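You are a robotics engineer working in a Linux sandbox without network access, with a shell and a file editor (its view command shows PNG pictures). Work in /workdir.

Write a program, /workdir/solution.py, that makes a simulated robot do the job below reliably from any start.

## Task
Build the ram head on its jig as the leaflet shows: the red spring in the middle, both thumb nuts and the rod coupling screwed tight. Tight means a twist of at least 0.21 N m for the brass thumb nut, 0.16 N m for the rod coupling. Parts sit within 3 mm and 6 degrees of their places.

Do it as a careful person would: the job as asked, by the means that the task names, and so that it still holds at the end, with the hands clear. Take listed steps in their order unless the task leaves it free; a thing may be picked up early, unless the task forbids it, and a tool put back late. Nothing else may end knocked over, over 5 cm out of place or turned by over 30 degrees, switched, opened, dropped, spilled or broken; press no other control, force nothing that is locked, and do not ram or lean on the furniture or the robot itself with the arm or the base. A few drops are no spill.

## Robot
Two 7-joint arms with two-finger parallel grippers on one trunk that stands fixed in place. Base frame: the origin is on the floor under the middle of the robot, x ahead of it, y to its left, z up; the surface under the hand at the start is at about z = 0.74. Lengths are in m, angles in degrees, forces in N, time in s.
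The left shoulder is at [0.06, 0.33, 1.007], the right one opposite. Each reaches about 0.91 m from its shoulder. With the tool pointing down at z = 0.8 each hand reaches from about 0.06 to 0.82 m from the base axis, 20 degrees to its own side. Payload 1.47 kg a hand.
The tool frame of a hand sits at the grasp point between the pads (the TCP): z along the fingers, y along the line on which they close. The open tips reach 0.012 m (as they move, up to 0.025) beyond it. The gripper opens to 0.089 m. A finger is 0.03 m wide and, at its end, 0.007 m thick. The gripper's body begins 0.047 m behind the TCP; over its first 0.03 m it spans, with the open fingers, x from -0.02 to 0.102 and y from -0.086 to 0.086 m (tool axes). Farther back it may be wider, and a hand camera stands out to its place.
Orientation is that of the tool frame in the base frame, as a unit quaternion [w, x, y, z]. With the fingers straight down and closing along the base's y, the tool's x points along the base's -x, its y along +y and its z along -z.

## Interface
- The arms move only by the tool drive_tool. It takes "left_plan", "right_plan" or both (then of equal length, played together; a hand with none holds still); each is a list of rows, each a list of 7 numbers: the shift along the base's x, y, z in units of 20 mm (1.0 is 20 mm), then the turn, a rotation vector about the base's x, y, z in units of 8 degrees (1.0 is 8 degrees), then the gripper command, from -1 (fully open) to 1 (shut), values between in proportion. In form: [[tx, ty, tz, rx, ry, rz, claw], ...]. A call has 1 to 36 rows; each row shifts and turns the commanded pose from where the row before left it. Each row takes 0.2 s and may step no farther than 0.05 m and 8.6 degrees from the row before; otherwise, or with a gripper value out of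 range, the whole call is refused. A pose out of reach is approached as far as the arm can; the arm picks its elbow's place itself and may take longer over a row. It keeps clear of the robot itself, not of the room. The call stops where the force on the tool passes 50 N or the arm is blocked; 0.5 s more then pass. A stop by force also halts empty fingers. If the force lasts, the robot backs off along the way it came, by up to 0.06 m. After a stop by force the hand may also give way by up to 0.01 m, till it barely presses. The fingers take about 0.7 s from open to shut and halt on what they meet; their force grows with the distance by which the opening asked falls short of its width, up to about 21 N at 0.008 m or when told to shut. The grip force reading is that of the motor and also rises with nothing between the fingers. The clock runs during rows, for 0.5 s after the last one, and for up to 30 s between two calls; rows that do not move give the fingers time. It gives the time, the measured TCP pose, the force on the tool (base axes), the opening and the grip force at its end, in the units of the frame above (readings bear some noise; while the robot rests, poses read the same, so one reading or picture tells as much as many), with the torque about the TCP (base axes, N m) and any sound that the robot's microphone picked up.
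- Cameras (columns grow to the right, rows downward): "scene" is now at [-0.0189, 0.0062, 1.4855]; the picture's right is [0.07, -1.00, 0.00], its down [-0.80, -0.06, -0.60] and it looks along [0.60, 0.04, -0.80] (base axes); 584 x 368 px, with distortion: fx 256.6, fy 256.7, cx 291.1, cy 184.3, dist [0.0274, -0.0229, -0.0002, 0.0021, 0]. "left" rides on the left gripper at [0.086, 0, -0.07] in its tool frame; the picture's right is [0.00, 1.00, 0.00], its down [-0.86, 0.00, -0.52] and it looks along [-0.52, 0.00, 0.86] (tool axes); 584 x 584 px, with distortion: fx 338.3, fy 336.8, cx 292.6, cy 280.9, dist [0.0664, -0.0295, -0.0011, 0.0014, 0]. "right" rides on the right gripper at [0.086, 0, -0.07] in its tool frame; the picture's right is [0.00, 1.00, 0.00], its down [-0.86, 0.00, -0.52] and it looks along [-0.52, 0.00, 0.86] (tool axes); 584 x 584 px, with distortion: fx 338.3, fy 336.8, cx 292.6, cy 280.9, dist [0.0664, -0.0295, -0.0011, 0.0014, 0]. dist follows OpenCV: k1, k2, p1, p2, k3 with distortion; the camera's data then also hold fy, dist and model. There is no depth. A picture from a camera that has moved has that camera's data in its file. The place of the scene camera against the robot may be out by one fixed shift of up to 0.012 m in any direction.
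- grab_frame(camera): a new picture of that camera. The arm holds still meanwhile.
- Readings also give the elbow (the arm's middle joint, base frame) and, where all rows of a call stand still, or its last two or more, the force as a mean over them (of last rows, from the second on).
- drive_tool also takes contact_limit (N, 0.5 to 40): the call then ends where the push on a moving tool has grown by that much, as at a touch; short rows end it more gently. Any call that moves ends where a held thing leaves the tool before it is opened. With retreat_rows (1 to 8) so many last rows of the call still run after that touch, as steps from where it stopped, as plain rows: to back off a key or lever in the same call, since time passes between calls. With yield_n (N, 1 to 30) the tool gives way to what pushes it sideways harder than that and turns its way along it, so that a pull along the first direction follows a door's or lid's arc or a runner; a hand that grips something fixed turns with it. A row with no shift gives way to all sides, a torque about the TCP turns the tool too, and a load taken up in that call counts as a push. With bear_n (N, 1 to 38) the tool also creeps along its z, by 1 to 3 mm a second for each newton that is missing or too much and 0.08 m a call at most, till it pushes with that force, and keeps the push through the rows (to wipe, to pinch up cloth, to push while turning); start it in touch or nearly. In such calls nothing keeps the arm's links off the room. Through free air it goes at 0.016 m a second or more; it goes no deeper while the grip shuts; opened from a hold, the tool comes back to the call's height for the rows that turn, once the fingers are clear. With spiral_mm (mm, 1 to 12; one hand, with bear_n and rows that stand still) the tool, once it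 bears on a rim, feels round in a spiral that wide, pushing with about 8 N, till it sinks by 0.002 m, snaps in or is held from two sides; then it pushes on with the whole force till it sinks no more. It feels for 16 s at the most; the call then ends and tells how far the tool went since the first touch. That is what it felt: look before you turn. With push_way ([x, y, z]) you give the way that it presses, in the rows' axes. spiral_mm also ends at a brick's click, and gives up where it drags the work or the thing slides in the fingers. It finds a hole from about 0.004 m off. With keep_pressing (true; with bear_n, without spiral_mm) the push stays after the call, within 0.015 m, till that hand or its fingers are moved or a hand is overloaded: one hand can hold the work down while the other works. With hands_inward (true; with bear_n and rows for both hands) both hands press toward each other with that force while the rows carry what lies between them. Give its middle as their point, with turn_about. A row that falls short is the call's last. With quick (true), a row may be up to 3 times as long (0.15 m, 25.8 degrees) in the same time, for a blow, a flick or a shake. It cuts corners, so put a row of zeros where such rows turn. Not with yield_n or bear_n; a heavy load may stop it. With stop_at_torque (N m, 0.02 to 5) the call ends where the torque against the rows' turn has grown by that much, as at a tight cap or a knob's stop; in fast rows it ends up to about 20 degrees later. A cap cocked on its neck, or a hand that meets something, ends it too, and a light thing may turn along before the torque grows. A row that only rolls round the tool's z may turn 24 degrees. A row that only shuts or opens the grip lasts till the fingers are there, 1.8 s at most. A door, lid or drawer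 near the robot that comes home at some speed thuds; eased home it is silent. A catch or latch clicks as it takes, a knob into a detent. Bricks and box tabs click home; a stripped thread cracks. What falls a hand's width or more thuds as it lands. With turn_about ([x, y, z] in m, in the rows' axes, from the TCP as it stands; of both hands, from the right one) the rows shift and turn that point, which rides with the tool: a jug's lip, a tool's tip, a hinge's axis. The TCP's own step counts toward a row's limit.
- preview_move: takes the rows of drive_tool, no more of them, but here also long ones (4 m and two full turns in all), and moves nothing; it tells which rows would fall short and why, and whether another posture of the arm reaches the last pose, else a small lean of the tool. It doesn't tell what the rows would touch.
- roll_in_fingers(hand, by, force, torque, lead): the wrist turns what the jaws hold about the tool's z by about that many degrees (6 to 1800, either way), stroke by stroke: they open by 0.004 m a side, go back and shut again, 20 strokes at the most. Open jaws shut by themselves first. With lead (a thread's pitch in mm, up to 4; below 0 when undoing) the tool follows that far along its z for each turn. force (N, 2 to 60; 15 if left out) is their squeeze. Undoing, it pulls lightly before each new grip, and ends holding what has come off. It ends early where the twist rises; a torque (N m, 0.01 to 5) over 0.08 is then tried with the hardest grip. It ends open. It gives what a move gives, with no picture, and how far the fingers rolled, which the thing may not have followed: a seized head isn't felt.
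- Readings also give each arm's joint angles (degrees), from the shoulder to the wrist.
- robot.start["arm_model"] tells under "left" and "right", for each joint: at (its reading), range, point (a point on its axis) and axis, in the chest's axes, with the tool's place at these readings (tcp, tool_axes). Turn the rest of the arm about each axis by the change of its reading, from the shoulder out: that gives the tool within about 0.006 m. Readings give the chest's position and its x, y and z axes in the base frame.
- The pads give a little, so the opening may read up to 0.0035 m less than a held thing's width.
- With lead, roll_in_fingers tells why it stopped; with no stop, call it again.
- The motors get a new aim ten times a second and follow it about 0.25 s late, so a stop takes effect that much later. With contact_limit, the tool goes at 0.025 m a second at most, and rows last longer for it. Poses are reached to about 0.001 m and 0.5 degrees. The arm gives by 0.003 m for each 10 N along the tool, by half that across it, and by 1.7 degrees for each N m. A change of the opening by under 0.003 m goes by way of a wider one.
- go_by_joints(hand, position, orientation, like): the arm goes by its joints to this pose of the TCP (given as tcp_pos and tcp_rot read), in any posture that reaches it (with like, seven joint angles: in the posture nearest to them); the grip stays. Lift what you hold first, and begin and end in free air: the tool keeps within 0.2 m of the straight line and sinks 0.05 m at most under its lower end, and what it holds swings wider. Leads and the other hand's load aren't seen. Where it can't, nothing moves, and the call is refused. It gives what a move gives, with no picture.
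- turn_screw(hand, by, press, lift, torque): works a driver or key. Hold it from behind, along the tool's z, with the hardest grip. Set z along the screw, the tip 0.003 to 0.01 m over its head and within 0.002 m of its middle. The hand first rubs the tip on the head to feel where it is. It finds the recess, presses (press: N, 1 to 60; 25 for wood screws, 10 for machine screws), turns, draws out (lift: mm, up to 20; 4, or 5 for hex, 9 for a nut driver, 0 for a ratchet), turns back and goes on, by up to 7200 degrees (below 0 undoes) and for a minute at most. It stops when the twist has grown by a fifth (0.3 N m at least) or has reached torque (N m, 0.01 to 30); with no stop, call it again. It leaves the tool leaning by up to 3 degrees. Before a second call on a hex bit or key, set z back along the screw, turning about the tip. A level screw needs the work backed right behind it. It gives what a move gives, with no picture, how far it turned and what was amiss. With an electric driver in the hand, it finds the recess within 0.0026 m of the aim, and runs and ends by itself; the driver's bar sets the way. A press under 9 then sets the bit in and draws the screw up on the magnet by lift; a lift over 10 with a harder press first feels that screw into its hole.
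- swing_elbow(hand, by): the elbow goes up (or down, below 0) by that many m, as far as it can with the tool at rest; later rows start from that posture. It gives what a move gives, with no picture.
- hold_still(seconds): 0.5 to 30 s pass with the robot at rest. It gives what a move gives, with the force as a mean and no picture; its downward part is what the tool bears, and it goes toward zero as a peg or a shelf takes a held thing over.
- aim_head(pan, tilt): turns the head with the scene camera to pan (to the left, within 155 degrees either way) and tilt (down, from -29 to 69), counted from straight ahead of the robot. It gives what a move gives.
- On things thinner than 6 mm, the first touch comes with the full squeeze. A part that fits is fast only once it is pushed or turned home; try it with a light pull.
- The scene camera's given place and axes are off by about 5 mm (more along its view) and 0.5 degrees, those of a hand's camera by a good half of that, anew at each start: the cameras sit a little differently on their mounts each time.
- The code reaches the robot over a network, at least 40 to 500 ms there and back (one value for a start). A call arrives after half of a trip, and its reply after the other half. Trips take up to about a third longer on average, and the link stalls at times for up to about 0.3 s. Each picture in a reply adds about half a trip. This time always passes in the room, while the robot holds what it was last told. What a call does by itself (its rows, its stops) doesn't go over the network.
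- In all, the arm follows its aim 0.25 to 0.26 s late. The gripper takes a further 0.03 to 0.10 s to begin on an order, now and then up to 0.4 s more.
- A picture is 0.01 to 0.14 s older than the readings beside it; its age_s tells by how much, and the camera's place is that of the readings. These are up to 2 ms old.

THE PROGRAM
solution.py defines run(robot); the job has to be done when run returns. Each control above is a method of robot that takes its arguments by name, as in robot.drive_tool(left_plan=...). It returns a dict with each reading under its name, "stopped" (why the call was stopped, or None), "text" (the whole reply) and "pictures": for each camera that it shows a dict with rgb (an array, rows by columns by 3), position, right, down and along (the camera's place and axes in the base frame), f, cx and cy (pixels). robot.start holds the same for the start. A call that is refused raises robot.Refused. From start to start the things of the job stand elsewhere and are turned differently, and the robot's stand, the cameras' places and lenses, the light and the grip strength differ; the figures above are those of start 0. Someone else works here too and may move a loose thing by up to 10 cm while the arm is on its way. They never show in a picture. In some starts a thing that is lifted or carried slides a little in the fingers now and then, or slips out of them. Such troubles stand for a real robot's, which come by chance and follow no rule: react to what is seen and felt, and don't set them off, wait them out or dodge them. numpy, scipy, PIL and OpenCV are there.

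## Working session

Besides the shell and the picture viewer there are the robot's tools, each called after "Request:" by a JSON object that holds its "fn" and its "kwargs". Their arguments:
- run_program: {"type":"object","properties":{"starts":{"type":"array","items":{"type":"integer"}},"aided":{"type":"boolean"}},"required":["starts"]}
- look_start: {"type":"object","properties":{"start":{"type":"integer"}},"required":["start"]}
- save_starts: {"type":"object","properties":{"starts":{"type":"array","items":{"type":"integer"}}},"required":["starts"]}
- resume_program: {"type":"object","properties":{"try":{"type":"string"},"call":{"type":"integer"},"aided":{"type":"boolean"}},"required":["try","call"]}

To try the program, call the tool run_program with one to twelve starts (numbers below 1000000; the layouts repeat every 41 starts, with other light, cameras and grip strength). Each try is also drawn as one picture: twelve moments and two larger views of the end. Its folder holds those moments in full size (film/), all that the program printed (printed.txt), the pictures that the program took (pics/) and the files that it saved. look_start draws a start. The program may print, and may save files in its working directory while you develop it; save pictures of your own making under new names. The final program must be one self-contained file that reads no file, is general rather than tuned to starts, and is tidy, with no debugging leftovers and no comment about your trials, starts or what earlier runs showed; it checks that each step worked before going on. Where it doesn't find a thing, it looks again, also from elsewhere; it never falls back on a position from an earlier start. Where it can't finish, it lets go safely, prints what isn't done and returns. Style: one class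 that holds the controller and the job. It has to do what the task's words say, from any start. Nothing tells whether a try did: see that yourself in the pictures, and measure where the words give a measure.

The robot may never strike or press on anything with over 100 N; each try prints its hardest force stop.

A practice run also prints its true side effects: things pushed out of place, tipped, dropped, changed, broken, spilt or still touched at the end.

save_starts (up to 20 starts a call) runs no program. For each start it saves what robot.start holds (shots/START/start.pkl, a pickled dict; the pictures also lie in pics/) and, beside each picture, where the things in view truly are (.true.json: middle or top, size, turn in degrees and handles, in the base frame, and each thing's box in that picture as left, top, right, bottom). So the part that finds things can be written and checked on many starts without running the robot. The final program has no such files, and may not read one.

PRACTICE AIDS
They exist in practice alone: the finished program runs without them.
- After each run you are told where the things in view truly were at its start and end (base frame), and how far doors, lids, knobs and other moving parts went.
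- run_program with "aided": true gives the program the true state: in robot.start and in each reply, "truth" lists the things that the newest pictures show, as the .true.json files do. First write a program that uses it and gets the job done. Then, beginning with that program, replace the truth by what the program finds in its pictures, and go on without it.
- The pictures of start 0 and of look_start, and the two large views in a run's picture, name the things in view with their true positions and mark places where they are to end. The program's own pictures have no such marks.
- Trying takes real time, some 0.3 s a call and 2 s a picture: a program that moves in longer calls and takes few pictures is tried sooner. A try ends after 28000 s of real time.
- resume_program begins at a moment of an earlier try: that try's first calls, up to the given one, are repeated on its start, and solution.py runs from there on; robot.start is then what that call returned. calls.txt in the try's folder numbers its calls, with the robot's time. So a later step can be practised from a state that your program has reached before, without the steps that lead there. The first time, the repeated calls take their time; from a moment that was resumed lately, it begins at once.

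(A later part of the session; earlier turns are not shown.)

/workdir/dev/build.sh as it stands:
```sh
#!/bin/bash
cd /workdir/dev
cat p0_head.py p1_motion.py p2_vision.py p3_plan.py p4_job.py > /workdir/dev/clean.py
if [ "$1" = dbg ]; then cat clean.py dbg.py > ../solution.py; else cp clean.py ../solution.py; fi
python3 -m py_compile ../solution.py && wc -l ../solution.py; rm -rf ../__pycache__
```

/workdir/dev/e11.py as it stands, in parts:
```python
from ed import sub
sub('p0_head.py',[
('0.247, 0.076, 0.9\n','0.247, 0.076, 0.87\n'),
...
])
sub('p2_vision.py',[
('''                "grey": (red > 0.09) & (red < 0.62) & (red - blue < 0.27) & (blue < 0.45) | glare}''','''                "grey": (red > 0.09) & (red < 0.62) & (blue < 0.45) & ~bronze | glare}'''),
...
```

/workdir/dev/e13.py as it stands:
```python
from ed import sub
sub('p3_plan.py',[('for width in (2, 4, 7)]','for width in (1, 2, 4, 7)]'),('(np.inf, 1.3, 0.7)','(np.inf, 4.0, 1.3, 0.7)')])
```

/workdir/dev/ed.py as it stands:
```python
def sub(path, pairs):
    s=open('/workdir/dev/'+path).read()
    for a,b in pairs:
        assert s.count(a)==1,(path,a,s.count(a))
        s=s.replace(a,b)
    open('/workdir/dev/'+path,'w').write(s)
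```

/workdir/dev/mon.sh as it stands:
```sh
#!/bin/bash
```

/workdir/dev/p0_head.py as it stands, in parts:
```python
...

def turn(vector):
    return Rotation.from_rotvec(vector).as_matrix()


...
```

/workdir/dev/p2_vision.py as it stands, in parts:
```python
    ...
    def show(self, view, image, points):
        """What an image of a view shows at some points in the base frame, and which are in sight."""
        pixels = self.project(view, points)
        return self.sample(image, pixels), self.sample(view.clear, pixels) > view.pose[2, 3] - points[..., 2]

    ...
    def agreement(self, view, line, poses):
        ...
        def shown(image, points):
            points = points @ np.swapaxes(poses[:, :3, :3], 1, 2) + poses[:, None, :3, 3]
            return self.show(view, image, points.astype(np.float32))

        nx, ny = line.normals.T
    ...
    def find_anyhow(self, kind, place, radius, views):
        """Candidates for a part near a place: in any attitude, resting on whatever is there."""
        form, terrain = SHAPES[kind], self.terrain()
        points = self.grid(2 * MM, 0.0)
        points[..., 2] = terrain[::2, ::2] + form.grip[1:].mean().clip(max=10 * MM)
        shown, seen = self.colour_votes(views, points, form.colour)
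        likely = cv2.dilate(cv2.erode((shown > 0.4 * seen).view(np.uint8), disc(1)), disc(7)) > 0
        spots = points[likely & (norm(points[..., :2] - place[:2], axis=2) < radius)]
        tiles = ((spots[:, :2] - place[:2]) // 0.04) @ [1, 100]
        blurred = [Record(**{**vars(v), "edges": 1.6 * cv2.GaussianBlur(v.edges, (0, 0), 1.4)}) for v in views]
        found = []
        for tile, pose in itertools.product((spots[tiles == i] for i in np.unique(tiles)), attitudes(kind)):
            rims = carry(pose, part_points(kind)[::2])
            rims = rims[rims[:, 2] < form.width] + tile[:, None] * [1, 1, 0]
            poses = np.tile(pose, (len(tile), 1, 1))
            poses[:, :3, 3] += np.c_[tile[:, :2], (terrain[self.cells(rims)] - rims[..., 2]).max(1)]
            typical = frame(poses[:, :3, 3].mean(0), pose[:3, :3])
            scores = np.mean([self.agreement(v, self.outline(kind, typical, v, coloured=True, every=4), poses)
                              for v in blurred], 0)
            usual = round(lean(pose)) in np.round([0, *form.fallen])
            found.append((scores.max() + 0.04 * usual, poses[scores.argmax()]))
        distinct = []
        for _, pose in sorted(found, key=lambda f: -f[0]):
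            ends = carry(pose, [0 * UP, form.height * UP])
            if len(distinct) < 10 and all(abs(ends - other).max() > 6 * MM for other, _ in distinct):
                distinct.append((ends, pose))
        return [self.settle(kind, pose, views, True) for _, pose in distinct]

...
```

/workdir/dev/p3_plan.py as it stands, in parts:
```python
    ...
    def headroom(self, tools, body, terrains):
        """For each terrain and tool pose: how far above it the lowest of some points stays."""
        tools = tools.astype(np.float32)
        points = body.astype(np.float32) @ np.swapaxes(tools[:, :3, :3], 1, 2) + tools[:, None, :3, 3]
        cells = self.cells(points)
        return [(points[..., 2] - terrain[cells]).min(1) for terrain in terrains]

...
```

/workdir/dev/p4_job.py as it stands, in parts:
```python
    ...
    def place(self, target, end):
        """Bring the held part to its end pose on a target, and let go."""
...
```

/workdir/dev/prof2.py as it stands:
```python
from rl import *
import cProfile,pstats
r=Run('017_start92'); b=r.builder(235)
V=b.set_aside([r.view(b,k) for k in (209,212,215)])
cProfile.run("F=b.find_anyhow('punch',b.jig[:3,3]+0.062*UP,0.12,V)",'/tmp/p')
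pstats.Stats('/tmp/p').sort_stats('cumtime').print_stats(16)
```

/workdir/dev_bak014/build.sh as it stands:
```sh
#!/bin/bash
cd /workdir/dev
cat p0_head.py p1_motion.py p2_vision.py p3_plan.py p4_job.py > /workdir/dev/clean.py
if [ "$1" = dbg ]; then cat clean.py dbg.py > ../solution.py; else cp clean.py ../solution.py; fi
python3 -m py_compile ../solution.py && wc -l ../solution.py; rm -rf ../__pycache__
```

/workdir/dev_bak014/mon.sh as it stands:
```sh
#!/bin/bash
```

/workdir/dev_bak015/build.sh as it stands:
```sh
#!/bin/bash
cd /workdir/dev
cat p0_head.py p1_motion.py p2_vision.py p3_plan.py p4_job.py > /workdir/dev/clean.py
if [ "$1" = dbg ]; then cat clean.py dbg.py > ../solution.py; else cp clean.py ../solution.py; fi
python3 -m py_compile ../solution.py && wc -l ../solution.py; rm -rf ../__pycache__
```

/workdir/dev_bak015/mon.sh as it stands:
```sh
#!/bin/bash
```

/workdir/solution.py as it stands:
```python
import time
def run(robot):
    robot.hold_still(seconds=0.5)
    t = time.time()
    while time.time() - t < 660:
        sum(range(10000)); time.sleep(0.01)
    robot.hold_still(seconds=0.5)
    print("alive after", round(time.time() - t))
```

```bash
cd /workdir/dev; sed -n 268,359p p4_job.py; cat rl.py; cat d8.py; cat a8.py | head -70
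```

```text
            raise RuntimeError(f"no grip was found for screwing the {seat.kind}")
        hand, above, twists = move.hand, raised(move.put, seat.lift), []
        self.engage(hand)
        self.travel(hand, above, move.grip.width + PICK_PLAY)
        seat.height = None
        for rounds in range(9):
            if self.feel(hand, frame(move.put[:3, 3] + 3 * MM * UP, self.tool(hand)[:3, :3]), 6):
                raise RuntimeError(f"the fingers met something beside the {seat.kind}")
            stopped = self.command("roll_in_fingers", hand=hand, by=1800, force=60,
                                   lead=THREAD_PITCH_MM, torque=seat.twist + 0.04)
            if stopped and "twist" not in stopped:
                raise RuntimeError(f"screwing the {seat.kind} was stopped: {stopped}")
            if stopped or rounds >= 2:
                twists.append(self.measure_twist(hand, seat.twist + 0.035))
                if max(twists) > seat.twist + (0.02 if len(twists) < 3 else 0.0):
                    seat.tight = True
                    return self.rise(hand, above[2, 3])
        raise RuntimeError(f"the {seat.kind} did not come tight")

    # ------------------------------------------------------------------ the job

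    def undone(self):
        return [seat for seat in self.seats if not seat.filled or seat.twist and not seat.tight]

    def advance(self):
        """Make one move toward filling the next seat, and check it."""
        seat = self.undone()[0]
        if seat.filled:
            self.screw(seat)
        else:
            part, move = self.choose(seat)
            try:
                end = self.pick(part, move)
                if end is not None:
                    self.place(move.target, end)
            except RuntimeError:
                self.failed += [move.pick, move.put]
                raise
        if seat.filled:
            step_done = all(other.step > seat.step for other in self.undone())
            if not self.inspect(self.doubtful() if step_done else [seat]):
                raise RuntimeError("a part is not seen on its seat")

    def recover(self):
        """After a setback: set down what is held, and see afresh where everything is."""
        if self.load:
            self.put_away()
        if self.doubtful():
            self.inspect(self.doubtful())
        self.search(self.scan())

    def withdraw(self):
        """Let go of anything that is still held, and take both hands clear."""
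        for action in (self.put_away, *[partial(self.park, hand) for hand in self.hands()]):
            try:
                if self.load or action != self.put_away:
                    action()
            except (RuntimeError, self.robot.Refused) as trouble:
                print(f"While withdrawing: {trouble}")
            if self.load:
                hand, self.load = self.load.hand, None
                self.set_fingers(hand, self.gap(hand) + PICK_PLAY)

    def build(self):
        """Fill the seats in the leaflet's order, recovering from setbacks as long as it helps."""
        unsure = False
        while self.undone() or not self.seats:
            if self.seats:
                self.undone()[0].patience -= 3 if unsure else 1
            if self.undone()[0].patience < 0 if self.seats else self.scans >= 3:
                break
            try:
                if not self.seats:
                    self.survey()
                elif unsure:
                    self.recover()
                if self.undone():
                    self.advance()
                unsure = False
            except (RuntimeError, self.robot.Refused) as trouble:
                print(f"Setback: {trouble}")
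                unsure = True
        self.withdraw()
        left = [f"{seat.kind} ({'not tight' if seat.filled else 'not fitted'})" for seat in self.undone()]
        if not self.seats:
            print("Not done: the jig could not be located, so nothing was built.")
        else:
            print(f"Not done: {', '.join(left)}." if left else "The ram head is built.")


def run(robot):
    RamHeadBuilder(robot).build()
"""load a dbg run"""
import sys, glob, json, pickle, re, time
sys.path.insert(0,'/workdir/dev')
import subprocess
src=''.join(open('/workdir/dev/%s.py'%p).read() for p in ('p0_head','p1_motion','p2_vision','p3_plan','p4_job'))
exec(compile(src,'/workdir/dev/clean.py','exec'))
from util import montage
np.set_printoptions(suppress=True, precision=4, linewidth=250)
def pickles(path):
    out=[]
    with open(path,'rb') as f:
        while True:
            try: out.append(pickle.load(f))
            except EOFError: return out
class Run:
    def __init__(s,name):
        s.d='/workdir/runs/%s/'%name
        s.log=open(s.d+'log.txt').read().splitlines()
        looks=[l.split() for l in s.log if ' look ' in l[:22]]
        pics=[p for p in sorted(glob.glob(s.d+'pics/*.png'),key=lambda p:int(p.split('/')[-1].split('_')[0])) if not p.split('/')[-1].startswith('000_')]
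        s.looks={int(l[0]):(l[3],float(l[5]),p) for l,p in zip(looks,pics)}
        s.states=pickles(s.d+'states.pkl'); 
        try: s.notes=pickles(s.d+'notes.pkl')
        except FileNotFoundError: s.notes=[]
    def builder(s,n):
        st=[x for k,x in s.states if k<=n]
        st=st[-1] if st else s.states[0][1]
        b=RamHeadBuilder.__new__(RamHeadBuilder); b.ghosts=[]; b.__dict__.update(pickle.loads(pickle.dumps(st)))
        maps=sorted(glob.glob(s.d+'map_*.npz')); m=[p for p in maps if int(p[-8:-4])<=n] or maps[:1]
        z=np.load(m[-1]); b.relief,b.on_mat=z['relief'],z['on_mat']
        return b
    def view(s,b,n):
        hand,gap,p=s.looks[n]
        pic=json.load(open(p[:-4]+'.json')); pic['rgb']=cv2.imread(p)[:,:,::-1]
        v=b.make_view(hand,pic,gap); v.n=n
        return v
def overlay(t,v,kind,pose,half=45,k=4,draw=True,floor=0.0,at=None):
    c=t.project(v,carry(pose if at is None else at,[SHAPES[kind].height*0.7*UP]))[0]
    M=np.float32([[k,0,-k*(c[0]-half)],[0,k,-k*(c[1]-half)]])
    im=cv2.warpAffine(v.rgb,M,(int(2*half*k),int(2*half*k)),flags=cv2.INTER_CUBIC)
    if draw:
        for p in t.project(v,carry(pose,t.outline(kind,pose,v,floor).points)): cv2.circle(im,tuple(np.rint(M@[*p,1]).astype(int)),1,(255,0,255),-1)
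    return im
from rl import *
import resource
def mem(t): print(t,resource.getrusage(resource.RUSAGE_SELF).ru_maxrss//1024,'MB',flush=True)
mem('import')
r=Run('017_start92'); b=r.builder(235); mem('builder')
ks=sorted(r.looks); print(ks[-26:])
W=[r.view(b,k) for k in ks[-27:-3]]; b.set_aside(W); [b.colour_mask(v,'mat') for v in W]; mem('24 views')
places=b.hiding_places(W[:12]); print([(p.round(3),round(q,3)) for p,q in places]); mem('places')
V=b.set_aside([r.view(b,k) for k in ks[-3:]])
T=time.time(); F=b.find_anyhow('punch',*places[-1],V); print(time.time()-T,[(round(x.score,2),round(lean(x.pose))) for x in F][:5]); mem('hunt')
V=b.set_aside([r.view(b,k) for k in (209,212,215)])
T=time.time(); F=b.find_anyhow('punch',b.jig[:3,3]+0.062*UP,0.12,V); F.sort(key=lambda f:-f.score); print(time.time()-T,[(round(x.score,2),round(lean(x.pose)),carry(x.pose,0.03*UP).round(3)) for x in F][:5]); mem('hunt')
montage([overlay(b,v,'punch',F[0].pose,half=75,k=3) for v in V],3,'/tmp/m.png')
b.find_standing('punch',W[:12]); mem('standing')
p=F[0]; b.loose.append(p); T=time.time(); m=b.set_right(p,b.surroundings(p)); print(time.time()-T,m and (m.hand,m.cost,b.stance(m.hand,m.pick),m.grip.width,lean(m.target.ends[0]))); mem('plan')
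from rl import *
CASES={'A':('3',175,'punch',(0.631,-0.014,0.802)),'A2':('3',248,'punch',(0.631,-0.014,0.802)),'A3':('3',424,'punch',(0.631,-0.014,0.802)),
 'C':('8',362,'red spring',(0.666,-0.101,0.803)),'D':('7',677,'yellow spring',(0.729,-0.112,0.818)),'E':('18',1386,'coupling',(0.63,-0.168,0.849)),
 'Dn':('7',677,'punch',None),'Ds':('7',677,'sleeve',None),'En':('18',1386,'thumb nut',None),'Cn':('8',362,'punch',None),'An':('3',64,'punch',None),'Bn':('8',156,'punch',None)}
def case(c,radius=0.12,show=False):
    name,n,kind,true=CASES[c]
    r=Run('014_start'+name); b=r.builder(max(n,65))
    b.relief[b.stamp(np.zeros_like(b.relief),b.solids()[:4])>0]=b.bench
    if name=='7' and n>600:
        for s in b.seats[:7]: s.filled=True
    b.loose=[p for p in b.loose if lean(p.pose)<1 and p.score>0.4 and apart(p.pose[:3,3],b.jig[:3,3])>0.1]
    ks=[k for k in r.looks if k<=n+1][-4:-1]
    V=b.set_aside([r.view(b,k) for k in ks])
    T=time.time(); F=b.find_anyhow(kind,b.jig[:3,3],radius,V)
    F.sort(key=lambda f:-f.score)
    out=[]
    for f in F[:5]:
        c0=carry(f.pose,SHAPES[kind].height/2*UP)
        out.append('%.2f%s L%.0f'%(f.score,'' if true is None or norm(c0-true)>0.012 else '*%.0f'%(1000*norm(c0-true)),lean(f.pose)))
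    print('  ',c,kind,'%.0fs'%(time.time()-T),' | '.join(out),flush=True)
    if show:
        ims=[overlay(b,v,kind,f.pose,half=75,k=2) for f in F[:3] for v in V]
        for v in V:
            w=Record(**vars(v)); w.rgb=(v.rgb*(0.4+0.6*(v.clear[...,None]>0))).astype(np.uint8); ims.append(overlay(b,w,kind,F[0].pose,half=75,k=2,draw=False))
        montage(ims,3,'/tmp/m.png')
    return b,V,F
if __name__=='__main__':
    for var in sys.argv[1].split('/'):
        pass
        for c in sys.argv[2].split(','): case(c,show=len(sys.argv)>3)
```

```bash
cd /workdir/dev; time python3 prof2.py 2>&1 | tail -30 | cut -c1-170
```

```text
Tue Dec 22 04:32:30 2026    /tmp/p

         11707885 function calls (11707877 primitive calls) in 110.715 seconds

   Ordered by: cumulative time
   List reduced from 269 to 16 due to restriction <16>

   ncalls  tottime  percall  cumtime  percall filename:lineno(function)
        1    0.000    0.000  110.715  110.715 {built-in method builtins.exec}
        1    0.007    0.007  110.715  110.715 <string>:1(<module>)
        1    4.560    4.560  110.708  110.708 /workdir/dev/clean.py:982(find_anyhow)
    17079    3.390    0.000   58.053    0.003 /workdir/dev/clean.py:720(agreement)
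    34158   11.026    0.000   49.905    0.001 /workdir/dev/clean.py:725(shown)
    17319   10.151    0.001   40.818    0.002 /workdir/dev/clean.py:687(outline)
    34431    2.347    0.000   38.059    0.001 /workdir/dev/clean.py:582(show)
    53001   24.976    0.000   27.431    0.001 /workdir/dev/clean.py:590(project)
    34578   11.287    0.000   16.752    0.000 /workdir/dev/clean.py:672(hidden)
    69042    1.365    0.000   11.023    0.000 /workdir/dev/clean.py:609(sample)
       10    0.003    0.000    9.777    0.978 /workdir/dev/clean.py:945(settle)
       20    0.042    0.002    9.619    0.481 /workdir/dev/clean.py:757(fit)
    69042    8.679    0.000    8.679    0.000 {remap}
       20    0.108    0.005    8.018    0.401 /workdir/dev/clean.py:774(scores)
   560076    3.884    0.000    3.884    0.000 {method 'reduce' of 'numpy.ufunc' objects}
     5696    2.286    0.000    3.304    0.001 /workdir/dev/clean.py:1048(cells)


real	1m52.251s
user	1m51.967s
sys	0m2.352s
```

```bash
cd /workdir/dev; cat > /tmp/e1.py <<'EOF'
from ed import sub
sub('p2_vision.py',[
("        tiles = ((spots[:, :2] - place[:2]) // 0.04) @ [1, 100]\n","        tiles = np.rint((spots[:, :2] - place[:2]) / 0.07) @ [1, 100]\n"),
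("""            points = points @ np.swapaxes(poses[:, :3, :3], 1, 2) + poses[:, None, :3, 3]
            return self.show(view, image, points.astype(np.float32))
""","""            return self.show(view, image, carry_each(poses, points))
"""),
])
sub('p3_plan.py',[
("""        tools = tools.astype(np.float32)
        points = body.astype(np.float32) @ np.swapaxes(tools[:, :3, :3], 1, 2) + tools[:, None, :3, 3]
""","""        points = carry_each(tools, body)
"""),
])
sub('p0_head.py',[
("""def turn(vector):
""","""def carry_each(poses, points):
    \"\"\"The same points carried by each of many poses.\"\"\"
    poses = poses.astype(np.float32)
    return points.astype(np.float32) @ np.swapaxes(poses[:, :3, :3], 1, 2) + poses[:, None, :3, 3]


def turn(vector):
"""),
])
EOF
PYTHONPATH=. python3 /tmp/e1.py; (export OMP_NUM_THREADS=1; python3 a8.py x A,C,D,E,An,Dn > /tmp/a8.txt 2>&1; python3 d8.py > /tmp/d8.txt 2>&1) > /dev/null 2>&1 &
sleep 1; head -3 ../solution.py
```

```text
import time
def run(robot):
    robot.hold_still(seconds=0.5)
```

Request:
{"fn": "run_program", "kwargs": {"starts": [0], "aided": true}}

```text
start 0: the program ran to its end; ended at 33 s after 2 calls; force stops 0; side effects: none; picture: runs/018_start0/film.png
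truly, at the start (base frame, m): ram punch middle [0.378, 0.167, 0.77], turned 39.0 degrees; red spring middle [0.48, -0.247, 0.752], turned -73.0 degrees; ram punch middle [0.76, 0.34, 0.77], turned -134.0 degrees; yellow spring middle [0.419, -0.339, 0.752], turned -77.0 degrees; ram punch middle [0.35, 0.078, 0.77], turned -73.0 degrees; yellow spring middle [0.62, -0.168, 0.752], turned -89.0 degrees; ram punch middle [0.573, -0.152, 0.77], turned -156.0 degrees; yellow spring middle [0.501, -0.153, 0.752], turned -85.0 degrees; ram punch middle [0.45, 0.39, 0.77], turned -47.0 degrees; yellow spring middle [0.492, -0.323, 0.752], turned -111.0 degrees; ram punch middle [0.488, -0.004, 0.77], turned 3.0 degrees; yellow spring middle [0.489, -0.098, 0.752], turned -97.0 degrees; ram punch middle [0.65, 0.424, 0.77], turned -135.0 degrees; yellow spring middle [0.562, -0.273, 0.752], turned 54.0 degrees; ram back plate middle [0.732, 0.213, 0.76], turned -179.0 degrees; spacer sleeve middle [0.553, -0.44, 0.758], turned -83.0 degrees
truly, at the end (base frame, m): ram punch middle [0.378, 0.167, 0.77], turned 39.0 degrees; red spring middle [0.48, -0.247, 0.752], turned -73.0 degrees; ram punch middle [0.76, 0.34, 0.77], turned -134.0 degrees; yellow spring middle [0.419, -0.339, 0.752], turned -77.0 degrees; ram punch middle [0.35, 0.078, 0.77], turned -73.0 degrees; yellow spring middle [0.62, -0.168, 0.752], turned -89.0 degrees; ram punch middle [0.573, -0.152, 0.77], turned -156.0 degrees; yellow spring middle [0.501, -0.153, 0.752], turned -85.0 degrees; ram punch middle [0.45, 0.39, 0.77], turned -47.0 degrees; yellow spring middle [0.492, -0.323, 0.752], turned -111.0 degrees; ram punch middle [0.488, -0.004, 0.77], turned 3.0 degrees; yellow spring middle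 [0.489, -0.098, 0.752], turned -97.0 degrees; ram punch middle [0.65, 0.424, 0.77], turned -135.0 degrees; yellow spring middle [0.562, -0.273, 0.752], turned 54.0 degrees; ram back plate middle [0.732, 0.213, 0.76], turned -179.0 degrees; spacer sleeve middle [0.553, -0.44, 0.758], turned -83.0 degrees
alive after 680
```

```bash
cd /workdir/dev; ./build.sh dbg; cat /tmp/a8.txt /tmp/d8.txt | cut -c1-260; cat mon.sh; free -m; cat /sys/fs/cgroup/memory.events /sys/fs/cgroup/memory.max 2>/dev/null
```

```text
1775 ../solution.py
   A punch 57s 0.64*1 L78 | 0.64*1 L80 | 0.63*1 L80 | 0.63*1 L79 | 0.46*9 L60
   C red spring 7s 0.88*2 L86 | 0.86*1 L90 | 0.86*1 L83 | 0.86*2 L94 | 0.86*1 L90
   D yellow spring 6s 1.01*3 L30 | 0.99*3 L26 | 0.98*1 L24 | 0.95*1 L18 | 0.95*2 L17
   E coupling 67s 0.47*1 L103 | 0.44*1 L104 | 0.32*6 L126 | 0.30*10 L126 | 0.28*5 L0
   An punch 53s 0.25 L36 | 0.24 L86 | 0.22 L54 | 0.00 L0 | 0.00 L86
   Dn punch 42s 0.27 L0 | 0.26 L18 | 0.26 L36 | 0.22 L18 | 0.18 L36
import 91 MB
builder 102 MB
[158, 161, 164, 167, 171, 174, 177, 180, 183, 186, 188, 191, 194, 197, 200, 203, 206, 209, 212, 215, 220, 223, 226, 229, 232, 235]
24 views 376 MB
[(array([ 0.905, -0.221,  0.749], dtype=float32), np.float64(0.03)), (array([0.61 , 0.02 , 0.802]), 0.12), (array([0.805, 0.336, 0.74 ]), 0.1), (array([0.538, 0.278, 0.749], dtype=float32), 0.13)]
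places 400 MB
54.748034715652466 [(np.float64(0.18), 86), (np.float64(0.2), 86), (np.float64(0.2), 86), (np.float64(0.2), 86), (np.float64(0.21), 86)]
hunt 580 MB
50.09204983711243 [(np.float64(0.56), 86, array([ 0.623, -0.01 ,  0.801])), (np.float64(0.56), 86, array([ 0.623, -0.01 ,  0.801])), (np.float64(0.55), 86, array([ 0.623, -0.01 ,  0.801])), (np.float64(0.55), 82, array([ 0.623, -0.01 ,  0.802])), (np.float64(0
hunt 589 MB
standing 589 MB
4.158103704452515 ('left', np.float64(1.48583223500482), array([ 0.6226, -0.0096,  0.8172, 80.4005,  0.    , -0.4   ]), np.float64(0.059500000000000004), np.float64(85.6))
plan 589 MB
#!/bin/bash
               total        used        free      shared  buff/cache   available
Mem:            3984         350        3660          13         195        3634
Swap:              0           0           0
```

```bash
cd /workdir/dev; pkill -f mon.sh; rm -f /tmp/mon.txt; nohup ./mon.sh >/dev/null 2>&1 & 
grep -n "^FORCE" /workdir/solution.py
```

```text
1616:FORCE_ALL = {'punch': (2, 0.35), 'red spring': (1, 0.15), 'yellow spring': (1, 0.2), 'sleeve': (1, 0.2), 'back plate': (1, 0.15), 'thumb nut': (1, 0.4), 'coupling': (1, 0.4)}
1617:FORCE = {}
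```

Request:
{"fn": "run_program", "kwargs": {"starts": [86,92,88,91,93,96], "aided": true}}

```text
start 86: the program ran to its end; ended at 1670 s after 692 calls; force stops 0; side effects: none; picture: runs/019_start86/film.png
truly, at the start (base frame, m): ram punch middle [0.542, -0.034, 0.77], turned -157.0 degrees; red spring middle [0.466, -0.32, 0.752], turned -91.0 degrees; ram punch middle [0.495, -0.163, 0.77], turned 66.0 degrees; yellow spring middle [0.534, -0.383, 0.752], turned 176.0 degrees; ram punch middle [0.742, 0.133, 0.77], turned 157.0 degrees; yellow spring middle [0.519, -0.206, 0.752], turned -65.0 degrees; ram punch middle [0.712, 0.055, 0.77], turned -87.0 degrees; yellow spring middle [0.566, -0.195, 0.752], turned -55.0 degrees; ram punch middle [0.438, 0.178, 0.77], turned 140.0 degrees; yellow spring middle [0.613, -0.334, 0.752], turned -120.0 degrees; ram punch middle [0.809, 0.068, 0.77], turned -26.0 degrees; yellow spring middle [0.45, -0.128, 0.752], turned -55.0 degrees; ram punch middle [0.799, -0.036, 0.77], turned 143.0 degrees; yellow spring middle [0.674, -0.331, 0.752], turned -107.0 degrees; ram back plate middle [0.87, 0.239, 0.76], turned -88.0 degrees; spacer sleeve middle [0.524, -0.337, 0.758], turned 159.0 degrees
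truly, at the end (base frame, m): ram back plate middle [0.659, -0.08, 0.848], turned -90.0 degrees; brass thumb nut middle [0.66, -0.142, 0.842], turned -14.0 degrees; brass thumb nut middle [0.66, -0.018, 0.843], turned -154.0 degrees; rod coupling middle [0.659, -0.08, 0.874], turned -169.0 degrees
183 Setback: the part slipped out of the fingers
543 Setback: the part slipped out of the fingers
692 The ram head is built.

start 92: the program ran to its end; ended at 1342 s after 505 calls; force stops 0; side effects: none; picture: runs/019_start92/film.png
truly, at the start (base frame, m): ram punch middle [0.69, 0.3, 0.77], turned -73.0 degrees; red spring middle [0.614, -0.288, 0.752], turned -117.0 degrees; ram punch middle [0.625, 0.208, 0.77], turned 38.0 degrees; yellow spring middle [0.396, -0.246, 0.752], turned -108.0 degrees; ram punch middle [0.772, 0.11, 0.77], turned -35.0 degrees; yellow spring middle [0.671, -0.156, 0.752], turned -81.0 degrees; ram punch middle [0.462, -0.029, 0.77], turned 59.0 degrees; yellow spring middle [0.574, -0.179, 0.752], turned -84.0 degrees; ram punch middle [0.472, 0.108, 0.77], turned -30.0 degrees; yellow spring middle [0.681, -0.115, 0.752], turned -103.0 degrees; ram punch middle [0.509, 0.001, 0.77], turned 144.0 degrees; yellow spring middle [0.406, -0.095, 0.752], turned 23.0 degrees; ram punch middle [0.737, 0.034, 0.77], turned -85.0 degrees; yellow spring middle [0.465, -0.196, 0.752], turned -71.0 degrees; ram back plate middle [0.805, 0.336, 0.76], turned 88.0 degrees; spacer sleeve middle [0.46, 0.029, 0.758], turned -174.0 degrees
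truly, at the end (base frame, m): ram back plate middle [0.61, 0.02, 0.848], turned 90.0 degrees; spacer sleeve middle [0.61, -0.042, 0.81], turned 135.0 degrees; brass thumb nut middle [0.61, 0.082, 0.842], turned -32.0 degrees; brass thumb nut middle [0.61, -0.042, 0.843], turned 84.0 degrees; rod coupling middle [0.61, 0.02, 0.874], turned 85.0 degrees
505 The ram head is built.

start 88: the program ran to its end; ended at 1756 s after 717 calls; force stops 0; side effects: none; picture: runs/019_start88/film.png
truly, at the start (base frame, m): ram punch middle [0.687, 0.254, 0.77], turned -51.0 degrees; red spring middle [0.398, -0.304, 0.752], turned 25.0 degrees; ram punch middle [0.401, 0.047, 0.77], turned -173.0 degrees; yellow spring middle [0.374, -0.144, 0.752], turned 53.0 degrees; ram punch middle [0.454, 0.138, 0.77], turned 104.0 degrees; yellow spring middle [0.77, 0.009, 0.752], turned 60.0 degrees; ram punch middle [0.599, 0.2, 0.77], turned 177.0 degrees; yellow spring middle [0.438, -0.077, 0.752], turned -121.0 degrees; ram punch middle [0.445, 0.287, 0.77], turned 50.0 degrees; yellow spring middle [0.666, -0.117, 0.752], turned -67.0 degrees; ram punch middle [0.488, 0.187, 0.77], turned -39.0 degrees; yellow spring middle [0.388, -0.022, 0.752], turned -93.0 degrees; ram punch middle [0.75, 0.143, 0.77], turned -62.0 degrees; yellow spring middle [0.595, -0.183, 0.752], turned -103.0 degrees; ram back plate middle [0.696, 0.406, 0.76], turned -1.0 degrees; spacer sleeve middle [0.456, 0.01, 0.758], turned 178.0 degrees
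truly, at the end (base frame, m): ram back plate middle [0.61, 0.07, 0.848], turned -90.0 degrees; brass thumb nut middle [0.61, 0.132, 0.843], turned -172.0 degrees; brass thumb nut middle [0.61, 0.008, 0.843], turned -30.0 degrees; rod coupling middle [0.61, 0.07, 0.874], turned -144.0 degrees
92 Setback: the part slipped out of the fingers
306 Setback: the fingers did not shut on the yellow spring
569 Setback: the part slipped out of the fingers
717 The ram head is built.

start 91: the program ran to its end; ended at 1358 s after 501 calls; force stops 0; side effects: none; picture: runs/019_start91/film.png
truly, at the start (base frame, m): ram punch middle [0.742, 0.275, 0.77], turned 126.0 degrees; red spring middle [0.383, -0.314, 0.752], turned 146.0 degrees; ram punch middle [0.495, -0.03, 0.77], turned 175.0 degrees; yellow spring middle [0.494, -0.437, 0.752], turned -119.0 degrees; ram punch middle [0.72, 0.015, 0.77], turned 139.0 degrees; yellow spring middle [0.611, -0.272, 0.752], turned -100.0 degrees; ram punch middle [0.723, -0.12, 0.77], turned -17.0 degrees; yellow spring middle [0.602, -0.328, 0.752], turned -79.0 degrees; ram punch middle [0.48, 0.096, 0.77], turned 167.0 degrees; yellow spring middle [0.647, -0.336, 0.752], turned -101.0 degrees; ram punch middle [0.684, 0.289, 0.77], turned 53.0 degrees; yellow spring middle [0.576, -0.213, 0.752], turned -117.0 degrees; ram punch middle [0.614, 0.315, 0.77], turned -84.0 degrees; yellow spring middle [0.408, -0.21, 0.752], turned -62.0 degrees; ram back plate middle [0.72, 0.16, 0.76], turned -88.0 degrees; spacer sleeve middle [0.467, -0.135, 0.758], turned 38.0 degrees
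truly, at the end (base frame, m): ram back plate middle [0.611, -0.08, 0.848], turned -90.0 degrees; brass thumb nut middle [0.61, -0.142, 0.842], turned -124.0 degrees; brass thumb nut middle [0.61, -0.018, 0.842], turned -164.0 degrees; rod coupling middle [0.611, -0.08, 0.874], turned 100.0 degrees
501 The ram head is built.

start 93: the program ran to its end; ended at 1691 s after 604 calls; force stops 0; side effects: none; picture: runs/019_start93/film.png
truly, at the start (base frame, m): ram punch middle [0.66, -0.018, 0.77], turned -42.0 degrees; red spring middle [0.4, -0.409, 0.752], turned -88.0 degrees; ram punch middle [0.464, -0.139, 0.77], turned -69.0 degrees; yellow spring middle [0.636, -0.492, 0.752], turned 113.0 degrees; ram punch middle [0.542, -0.105, 0.77], turned -91.0 degrees; yellow spring middle [0.796, -0.154, 0.752], turned -27.0 degrees; ram punch middle [0.396, 0.032, 0.77], turned -22.0 degrees; yellow spring middle [0.616, -0.282, 0.752], turned -53.0 degrees; ram punch middle [0.65, 0.262, 0.77], turned 108.0 degrees; yellow spring middle [0.739, -0.384, 0.752], turned -102.0 degrees; ram punch middle [0.799, 0.207, 0.77], turned -63.0 degrees; yellow spring middle [0.556, -0.302, 0.752], turned -91.0 degrees; ram punch middle [0.543, -0.056, 0.77], turned -56.0 degrees; yellow spring middle [0.514, -0.256, 0.752], turned 71.0 degrees; ram back plate middle [0.753, 0.094, 0.76], turned -93.0 degrees; spacer sleeve middle [0.539, -0.188, 0.758], turned -73.0 degrees
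truly, at the end (base frame, m): ram back plate middle [0.659, -0.13, 0.848], turned -90.0 degrees; brass thumb nut middle [0.66, -0.068, 0.842], turned -74.0 degrees; brass thumb nut middle [0.66, -0.192, 0.843], turned -117.0 degrees; rod coupling middle [0.659, -0.13, 0.874], turned -127.0 degrees
302 Setback: the fingers did not shut on the yellow spring
396 Setback: the part slipped out of the fingers
604 The ram head is built.

start 96: the program ran to its end; ended at 2065 s after 840 calls; force stops 0; side effects: none; picture: runs/019_start96/film.png
truly, at the start (base frame, m): ram punch middle [0.461, -0.087, 0.77], turned -70.0 degrees; red spring middle [0.434, -0.41, 0.752], turned -70.0 degrees; ram punch middle [0.443, 0.003, 0.77], turned -126.0 degrees; yellow spring middle [0.518, -0.376, 0.752], turned -98.0 degrees; ram punch middle [0.621, 0.135, 0.77], turned -171.0 degrees; yellow spring middle [0.534, -0.154, 0.752], turned -77.0 degrees; ram punch middle [0.552, 0.091, 0.75], turned 156.0 degrees; yellow spring middle [0.602, -0.225, 0.752], turned -59.0 degrees; ram punch middle [0.457, 0.064, 0.77], turned -50.0 degrees; yellow spring middle [0.663, -0.321, 0.752], turned -115.0 degrees; ram punch middle [0.654, 0.18, 0.77], turned -127.0 degrees; yellow spring middle [0.411, -0.084, 0.752], turned -77.0 degrees; ram punch middle [0.71, 0.13, 0.77], turned 67.0 degrees; yellow spring middle [0.421, -0.16, 0.752], turned 69.0 degrees; ram back plate middle [0.724, 0.347, 0.76], turned 156.0 degrees; spacer sleeve middle [0.725, -0.026, 0.758], turned 102.0 degrees
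truly, at the end (base frame, m): ram back plate middle [0.61, -0.03, 0.848], turned 90.0 degrees; brass thumb nut middle [0.61, 0.032, 0.843], turned -81.0 degrees; brass thumb nut middle [0.61, -0.092, 0.843], turned -78.0 degrees; rod coupling middle [0.61, -0.03, 0.874], turned 23.0 degrees
186 Setback: the part slipped out of the fingers
263 Setback: the part slipped out of the fingers
376 Setback: the part slipped out of the fingers
535 Setback: the fingers did not shut on the yellow spring
840 The ram head is built.
```

```bash
cd /workdir/dev; awk '{if($2>m)m=$2}END{print "peak MB",m}' /tmp/mon.txt; for s in 86 92 88 91 93 96; do echo "== $s"; grep -E "PRINT|TWIST|ODD|cands|END|SLID|FORCED" ../runs/019_start$s/log.txt | cut -c1-210; done
```

```text
peak MB 2605
== 86
 183  336.2 PRINT Setback: the part slipped out of the fingers
 270  568.4    cands 0.45 took [('punch', 0.6, 86, [0.792, -0.062, 0.751])] left [('punch', 0.57, 86, [0.792, -0.062, 0.751]), ('punch', 0.55, 72, [0.792, -0.061, 0.757]), ('punch', 0.51, 72, [0.792, -0.064, 0.
 270  568.4    ODDTRUE ram punch [0.793, -0.062, 0.75] tilt 85
 270  568.4    ODD punch [ 0.7626 -0.0645  0.7484] lean 86 score 0.60
 543  988.9 PRINT Setback: the part slipped out of the fingers
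 611 1251.3   TWIST 0.273
 646 1455.6   TWIST 0.250
 687 1660.1   TWIST 0.250
 692 1669.5 PRINT The ram head is built.
 692 1669.5 END real 2654
== 92
 430  900.3   TWIST 0.294
 465 1118.0   TWIST 0.343
 499 1333.4   TWIST 0.240
 505 1342.2 PRINT The ram head is built.
 505 1342.2 END real 2045
== 88
  92  195.7 PRINT Setback: the part slipped out of the fingers
 150  311.7    cands 0.6 took [('punch', 0.62, 85, [0.376, 0.026, 0.752])] left [('punch', 0.62, 86, [0.376, 0.026, 0.751]), ('punch', 0.61, 84, [0.376, 0.025, 0.752]), ('punch', 0.61, 86, [0.376, 0.026, 0.751]
 150  311.7    cands 0.45 took [] left [('punch', 0.62, 86, [0.376, 0.026, 0.751]), ('punch', 0.61, 84, [0.376, 0.025, 0.752]), ('punch', 0.61, 86, [0.376, 0.026, 0.751])]
 150  311.7    ODDTRUE ram punch [0.375, 0.025, 0.75] tilt 85
 150  311.7    ODD punch [0.397  0.0463 0.749 ] lean 85 score 0.62
 306  582.9 PRINT Setback: the fingers did not shut on the yellow spring
 558 1177.4   TWIST 0.287
 569 1194.4 PRINT Setback: the part slipped out of the fingers
 678 1530.6   TWIST 0.311
 712 1746.7   TWIST 0.253
 717 1755.8 PRINT The ram head is built.
 717 1755.8 END real 2660
== 91
 425  918.9   TWIST 0.324
 460 1131.5   TWIST 0.337
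 495 1349.5   TWIST 0.197
 501 1358.3 PRINT The ram head is built.
 501 1358.3 END real 2017
== 93
 168  356.6   HOLD punch score 0.25/0.38 d [-1.2  0.   4.1] a 0.8 SLID prior TRUE ram punch err [-0.   0.2  3.2] tilt 1 fit TRUE ram punch err [ 0.1  0.1 -1.1] tilt 1
 302  610.5 PRINT Setback: the fingers did not shut on the yellow spring
 396  802.9 PRINT Setback: the part slipped out of the fingers
 530 1236.4   TWIST 0.293
 564 1457.4   TWIST 0.258
 599 1681.9   TWIST 0.273
 604 1690.3 PRINT The ram head is built.
 604 1690.3 END real 2351
== 96
  86  193.0    cands 0.6 took [('punch', 0.63, 86, [0.553, 0.091, 0.75])] left [('punch', 0.5, 78, [0.552, 0.091, 0.753]), ('punch', 0.41, 48, [0.551, 0.094, 0.764]), ('punch', 0.39, 54, [0.551, 0.093, 0.762])]
  86  193.0    cands 0.45 took [] left [('punch', 0.5, 78, [0.552, 0.091, 0.753]), ('punch', 0.41, 48, [0.551, 0.094, 0.764]), ('punch', 0.39, 54, [0.551, 0.093, 0.762])]
  86  193.0    ODDTRUE ram punch [0.552, 0.091, 0.75] tilt 85
  86  193.0    ODD punch [0.5534 0.1208 0.7475] lean 86 score 0.63
 186  369.4 PRINT Setback: the part slipped out of the fingers
 246  495.0    cands 0.6 took [('punch', 0.61, 86, [0.552, 0.091, 0.75])] left [('punch', 0.5, 78, [0.552, 0.091, 0.753]), ('punch', 0.39, 54, [0.55, 0.092, 0.762]), ('punch', 0.33, 36, [0.55, 0.093, 0.767])]
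 255  526.8    cands 0.6 took [('punch', 0.63, 85, [0.689, 0.147, 0.751])] left [('punch', 0.63, 84, [0.689, 0.147, 0.751]), ('punch', 0.63, 86, [0.689, 0.147, 0.75]), ('punch', 0.62, 86, [0.689, 0.147, 0.75])]
 255  526.8    cands 0.45 took [] left [('punch', 0.63, 84, [0.689, 0.147, 0.751]), ('punch', 0.63, 86, [0.689, 0.147, 0.75]), ('punch', 0.62, 86, [0.689, 0.147, 0.75])]
 255  526.8    ODDTRUE ram punch [0.552, 0.091, 0.75] tilt 85
 255  526.8    ODDTRUE ram punch [0.688, 0.147, 0.75] tilt 85
 255  526.8    ODD punch [0.5534 0.1206 0.7475] lean 86 score 0.61
 255  526.8    ODD punch [0.7137 0.1309 0.7479] lean 85 score 0.63
 263  555.9 PRINT Setback: the part slipped out of the fingers
 325  682.6    cands 0.6 took [('punch', 0.63, 86, [0.689, 0.147, 0.75])] left [('punch', 0.62, 85, [0.689, 0.147, 0.75]), ('punch', 0.62, 84, [0.689, 0.147, 0.751]), ('punch', 0.62, 86, [0.689, 0.147, 0.75])]
 334  710.1    cands 0.6 took [('punch', 0.67, 86, [0.435, 0.093, 0.75])] left [('punch', 0.66, 85, [0.435, 0.093, 0.75]), ('punch', 0.65, 83, [0.435, 0.093, 0.751]), ('punch', 0.62, 85, [0.689, 0.147, 0.75])]
 334  710.1    cands 0.45 took [] left [('punch', 0.66, 85, [0.435, 0.093, 0.75]), ('punch', 0.65, 83, [0.435, 0.093, 0.751]), ('punch', 0.62, 85, [0.689, 0.147, 0.75])]
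 334  710.1    ODDTRUE ram punch [0.435, 0.092, 0.75] tilt 85
 334  710.1    ODDTRUE ram punch [0.688, 0.147, 0.75] tilt 85
 334  710.1    ODD punch [0.7137 0.1306 0.7475] lean 86 score 0.63
 334  710.1    ODD punch [0.4403 0.1218 0.7475] lean 86 score 0.67
 376  793.7 PRINT Setback: the part slipped out of the fingers
 434  907.6    cands 0.6 took [('punch', 0.64, 85, [0.404, -0.002, 0.751])] left [('punch', 0.62, 86, [0.404, -0.002, 0.75]), ('punch', 0.36, 54, [0.404, 0.002, 0.762]), ('punch', 0.24, 86, [0.411, 0.007, 0.75]
 434  907.6    cands 0.45 took [] left [('punch', 0.62, 86, [0.404, -0.002, 0.75]), ('punch', 0.36, 54, [0.404, 0.002, 0.762]), ('punch', 0.24, 86, [0.411, 0.007, 0.75])]
 434  907.6    ODDTRUE ram punch [0.403, -0.001, 0.75] tilt 85
 434  907.6    ODD punch [0.4179 0.0241 0.748 ] lean 85 score 0.64
 535 1089.1 PRINT Setback: the fingers did not shut on the yellow spring
 765 1632.6   TWIST 0.253
 800 1846.6   TWIST 0.247
 835 2054.0   TWIST 0.267
 840 2064.7 PRINT The ram head is built.
 840 2064.7 END real 2913
```

View /workdir/runs/019_start96/film.png

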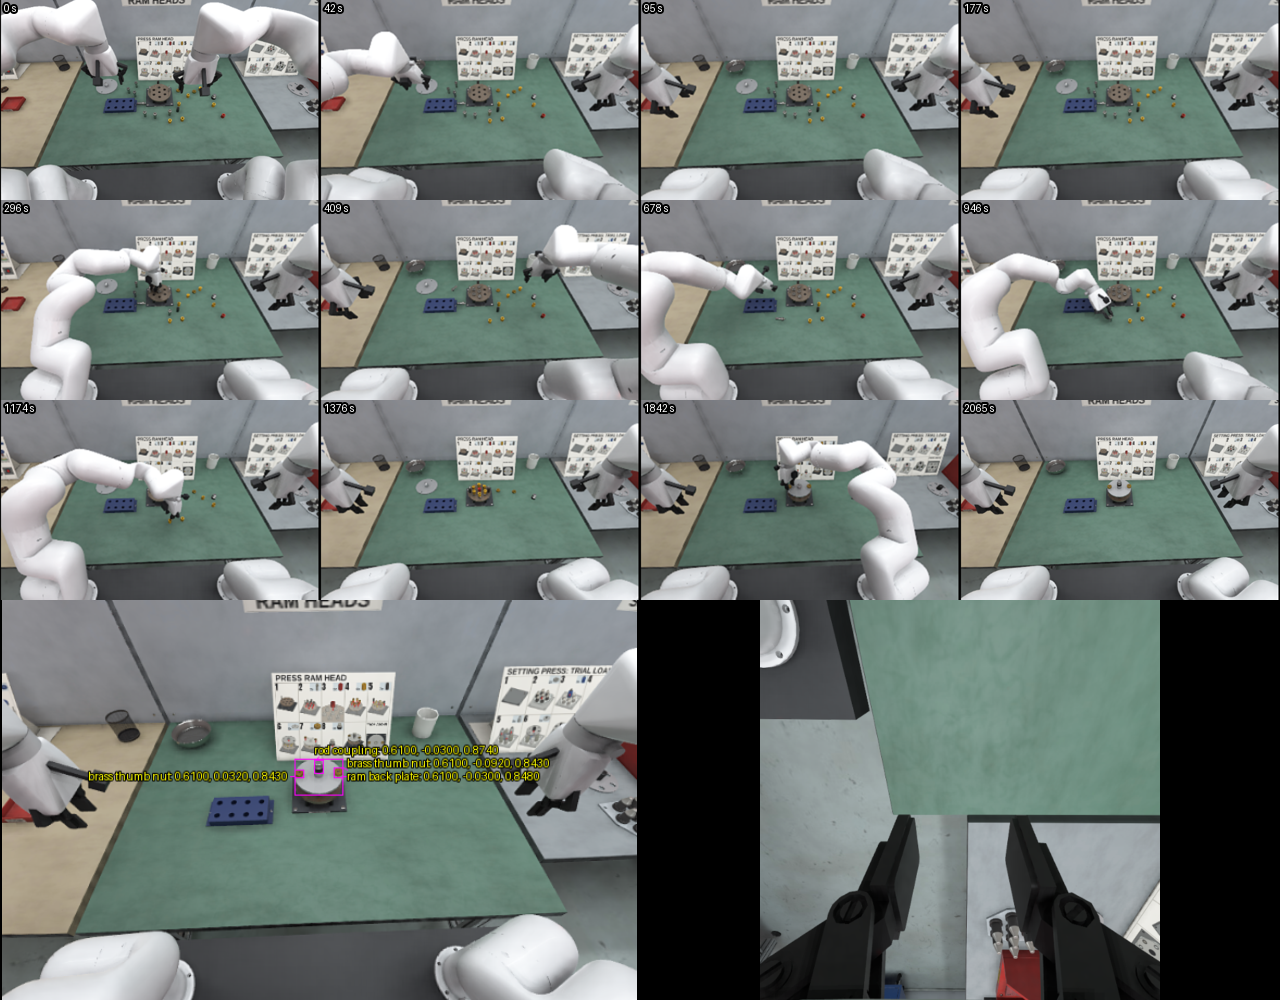

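```bash
cd /workdir/dev; for p in "88 300 308" "93 296 304" "96 529 537"; do set -- $p; echo "== $1"; ./dt.sh 019_start$1 $2 $3 190; done; cat sm.sh dt.sh
```

```text
== 88
 300 574.8 . drive right 3 cl8 [ 0.5946 -0.1842 0.8381] [-170.3 5.1 -0.4] gap 0.0333 F [-1.0 0.1 0.0] J [-17 26 35 112 -22 43 20] E [ 0.23 -0.35 1.25] 
 302 576.0 HOVER ys score 1.22 col 1.00 shift [ 0.1 -0. 0. ] ys err [0.3 0.6 1.5] tilt 0
 303 578.8 . drive right 3 cl6 [ 0.5942 -0.1827 0.7947] [-170.2 5. 0.2] gap 0.0333 F [0.5 0.9 -0.1] J [-14 31 31 112 -26 38 24] E [ 0.25 -0.35 1.23] 
 304 580.3 . drive right 2 cl6 [ 0.5934 -0.1832 0.7736] [-169.8 4.8 -0.1] gap 0.0333 F [-0.5 0.0 0.1] J [-13 33 30 113 -28 36 24] E [ 0.26 -0.35 1.23] 
 305 581.6 . drive right 1 [ 0.5935 -0.1835 0.7738] [-169.8 4.8 -0.1] gap 0.0 F [-0.4 0.1 -0.8] J [-13 33 30 113 -28 36 24] E [ 0.26 -0.35 1.23] 
 306 582.9 . drive right 1 [ 0.5935 -0.1835 0.7738] [-169.8 5. -0.1] gap 0.0338 F [-0.5 0.1 0.2] J [-13 33 30 113 -28 36 24] E [ 0.26 -0.35 1.23] 
 306 582.9 PRINT Setback: the fingers did not shut on the ys
== 93
 296 600.7 . drive right 2 cl8 [ 0.6364 -0.4902 0.8394] [-139.8 -0.1 -0. ] gap 0.0336 F [0.5 -0.4 -0.6] J [-28 33 15 94 -10 54 -49] E [ 0.25 -0.41 1.23] 
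 298 602.1 HOVER ys score 1.21 col 1.00 shift [-0.5 -0.1 0. ] ys err [-1. 0.2 1.4] tilt 0
 299 605.6 . drive right 3 cl6 [ 0.6342 -0.4941 0.795 ] [-140.3 -0.1 0.1] gap 0.0336 F [1.0 -0.4 0.1] J [-29 37 16 96 -13 49 -48] E [ 0.26 -0.43 1.21] 
 300 607.4 . drive right 2 cl6 [ 0.6358 -0.4912 0.7746] [-140.4 -0.1 0.1] gap 0.0336 F [0.5 -0.1 0.3] J [-28 39 15 96 -13 47 -47] E [ 0.26 -0.42 1.2 ] 
 301 608.9 . drive right 1 [ 0.6359 -0.4907 0.7745] [-140.4 0.5 0. ] gap 0.0 F [0.4 0.1 0.4] J [-29 39 15 96 -13 46 -47] E [ 0.26 -0.42 1.2 ] 
 302 610.5 . drive right 1 [ 0.6358 -0.4907 0.7745] [-140.4 0.5 0. ] gap 0.0341 F [-0.4 0.5 -0.7] J [-29 39 15 96 -13 46 -47] E [ 0.26 -0.42 1.2 ] 
 302 610.5 PRINT Setback: the fingers did not shut on the ys
== 96
 529 1080.6 . drive right 3 cl8 [ 0.6028 -0.226 0.8382] [-240.2 0.2 0.1] gap 0.0339 F [0.2 -0.3 0.4] J [-11 26 25 107 -14 50 81] E [ 0.23 -0.34 1.25] 
 531 1081.9 HOVER ys score 1.21 col 1.00 shift [ 0. -0.3 0. ] ys err [ 0.7 -1.1 0.2] tilt 0
 532 1084.9 . drive right 3 cl6 [ 0.6026 -0.2273 0.7928] [-239.7 -0.3 0. ] gap 0.0339 F [-0.8 0.6 -0.1] J [-10 31 23 108 -16 44 81] E [ 0.25 -0.35 1.23] 
 533 1086.4 . drive right 1 cl6 [ 0.6025 -0.227 0.774 ] [-240.3 -0.3 0. ] gap 0.0339 F [0.0 0.1 -0.3] J [-9 33 22 108 -17 42 82] E [ 0.26 -0.34 1.23] 
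 534 1087.7 . drive right 1 [ 0.6025 -0.2271 0.774 ] [-240.3 0.1 0.2] gap 0.0002 F [-0.8 1.1 0.1] J [-9 33 21 108 -17 42 83] E [ 0.26 -0.34 1.23] 
 535 1089.1 . drive right 1 [ 0.6025 -0.2271 0.7739] [-240.3 0.1 0.2] gap 0.0339 F [0.3 -0.7 -0.8] J [-9 33 21 108 -17 42 83] E [ 0.26 -0.34 1.23] 
 535 1089.1 PRINT Setback: the fingers did not shut on the ys
#!/bin/bash
# sm.sh run from to : summary lines
awk -v a=${2:-0} -v b=${3:-99999} '$1>=a && $1<=b' /workdir/runs/$1/log.txt | grep -E "${4:-MOVE|HOVER|HOLD|INSERT|PRINT|END|PARTS|ODD|TWIST|NONE}" | sed -e 's/views \[.*//' -e 's/TRUE //g' -e 's/yellow spring/ys/g' -e 's/red spring/rs/g' -e 's/ram //g' -e 's/  */ /g' | cut -c1-190
#!/bin/bash
awk -v a=$2 -v b=$3 '$1>=a && $1<=b' /workdir/runs/$1/log.txt | grep -v -E '   part| look |SEEN' | sed -e 's/TRUE //g' -e 's/yellow spring/ys/g' -e 's/ram //g' -e "s/{'contact_limit': \([0-9]*\)}/cl\1/" -e 's/stopped in row//' -e 's/the force on the tool changed.*/touch/' -e 's/, / /g' -e 's/  */ /g' | cut -c1-${4:-230}
```

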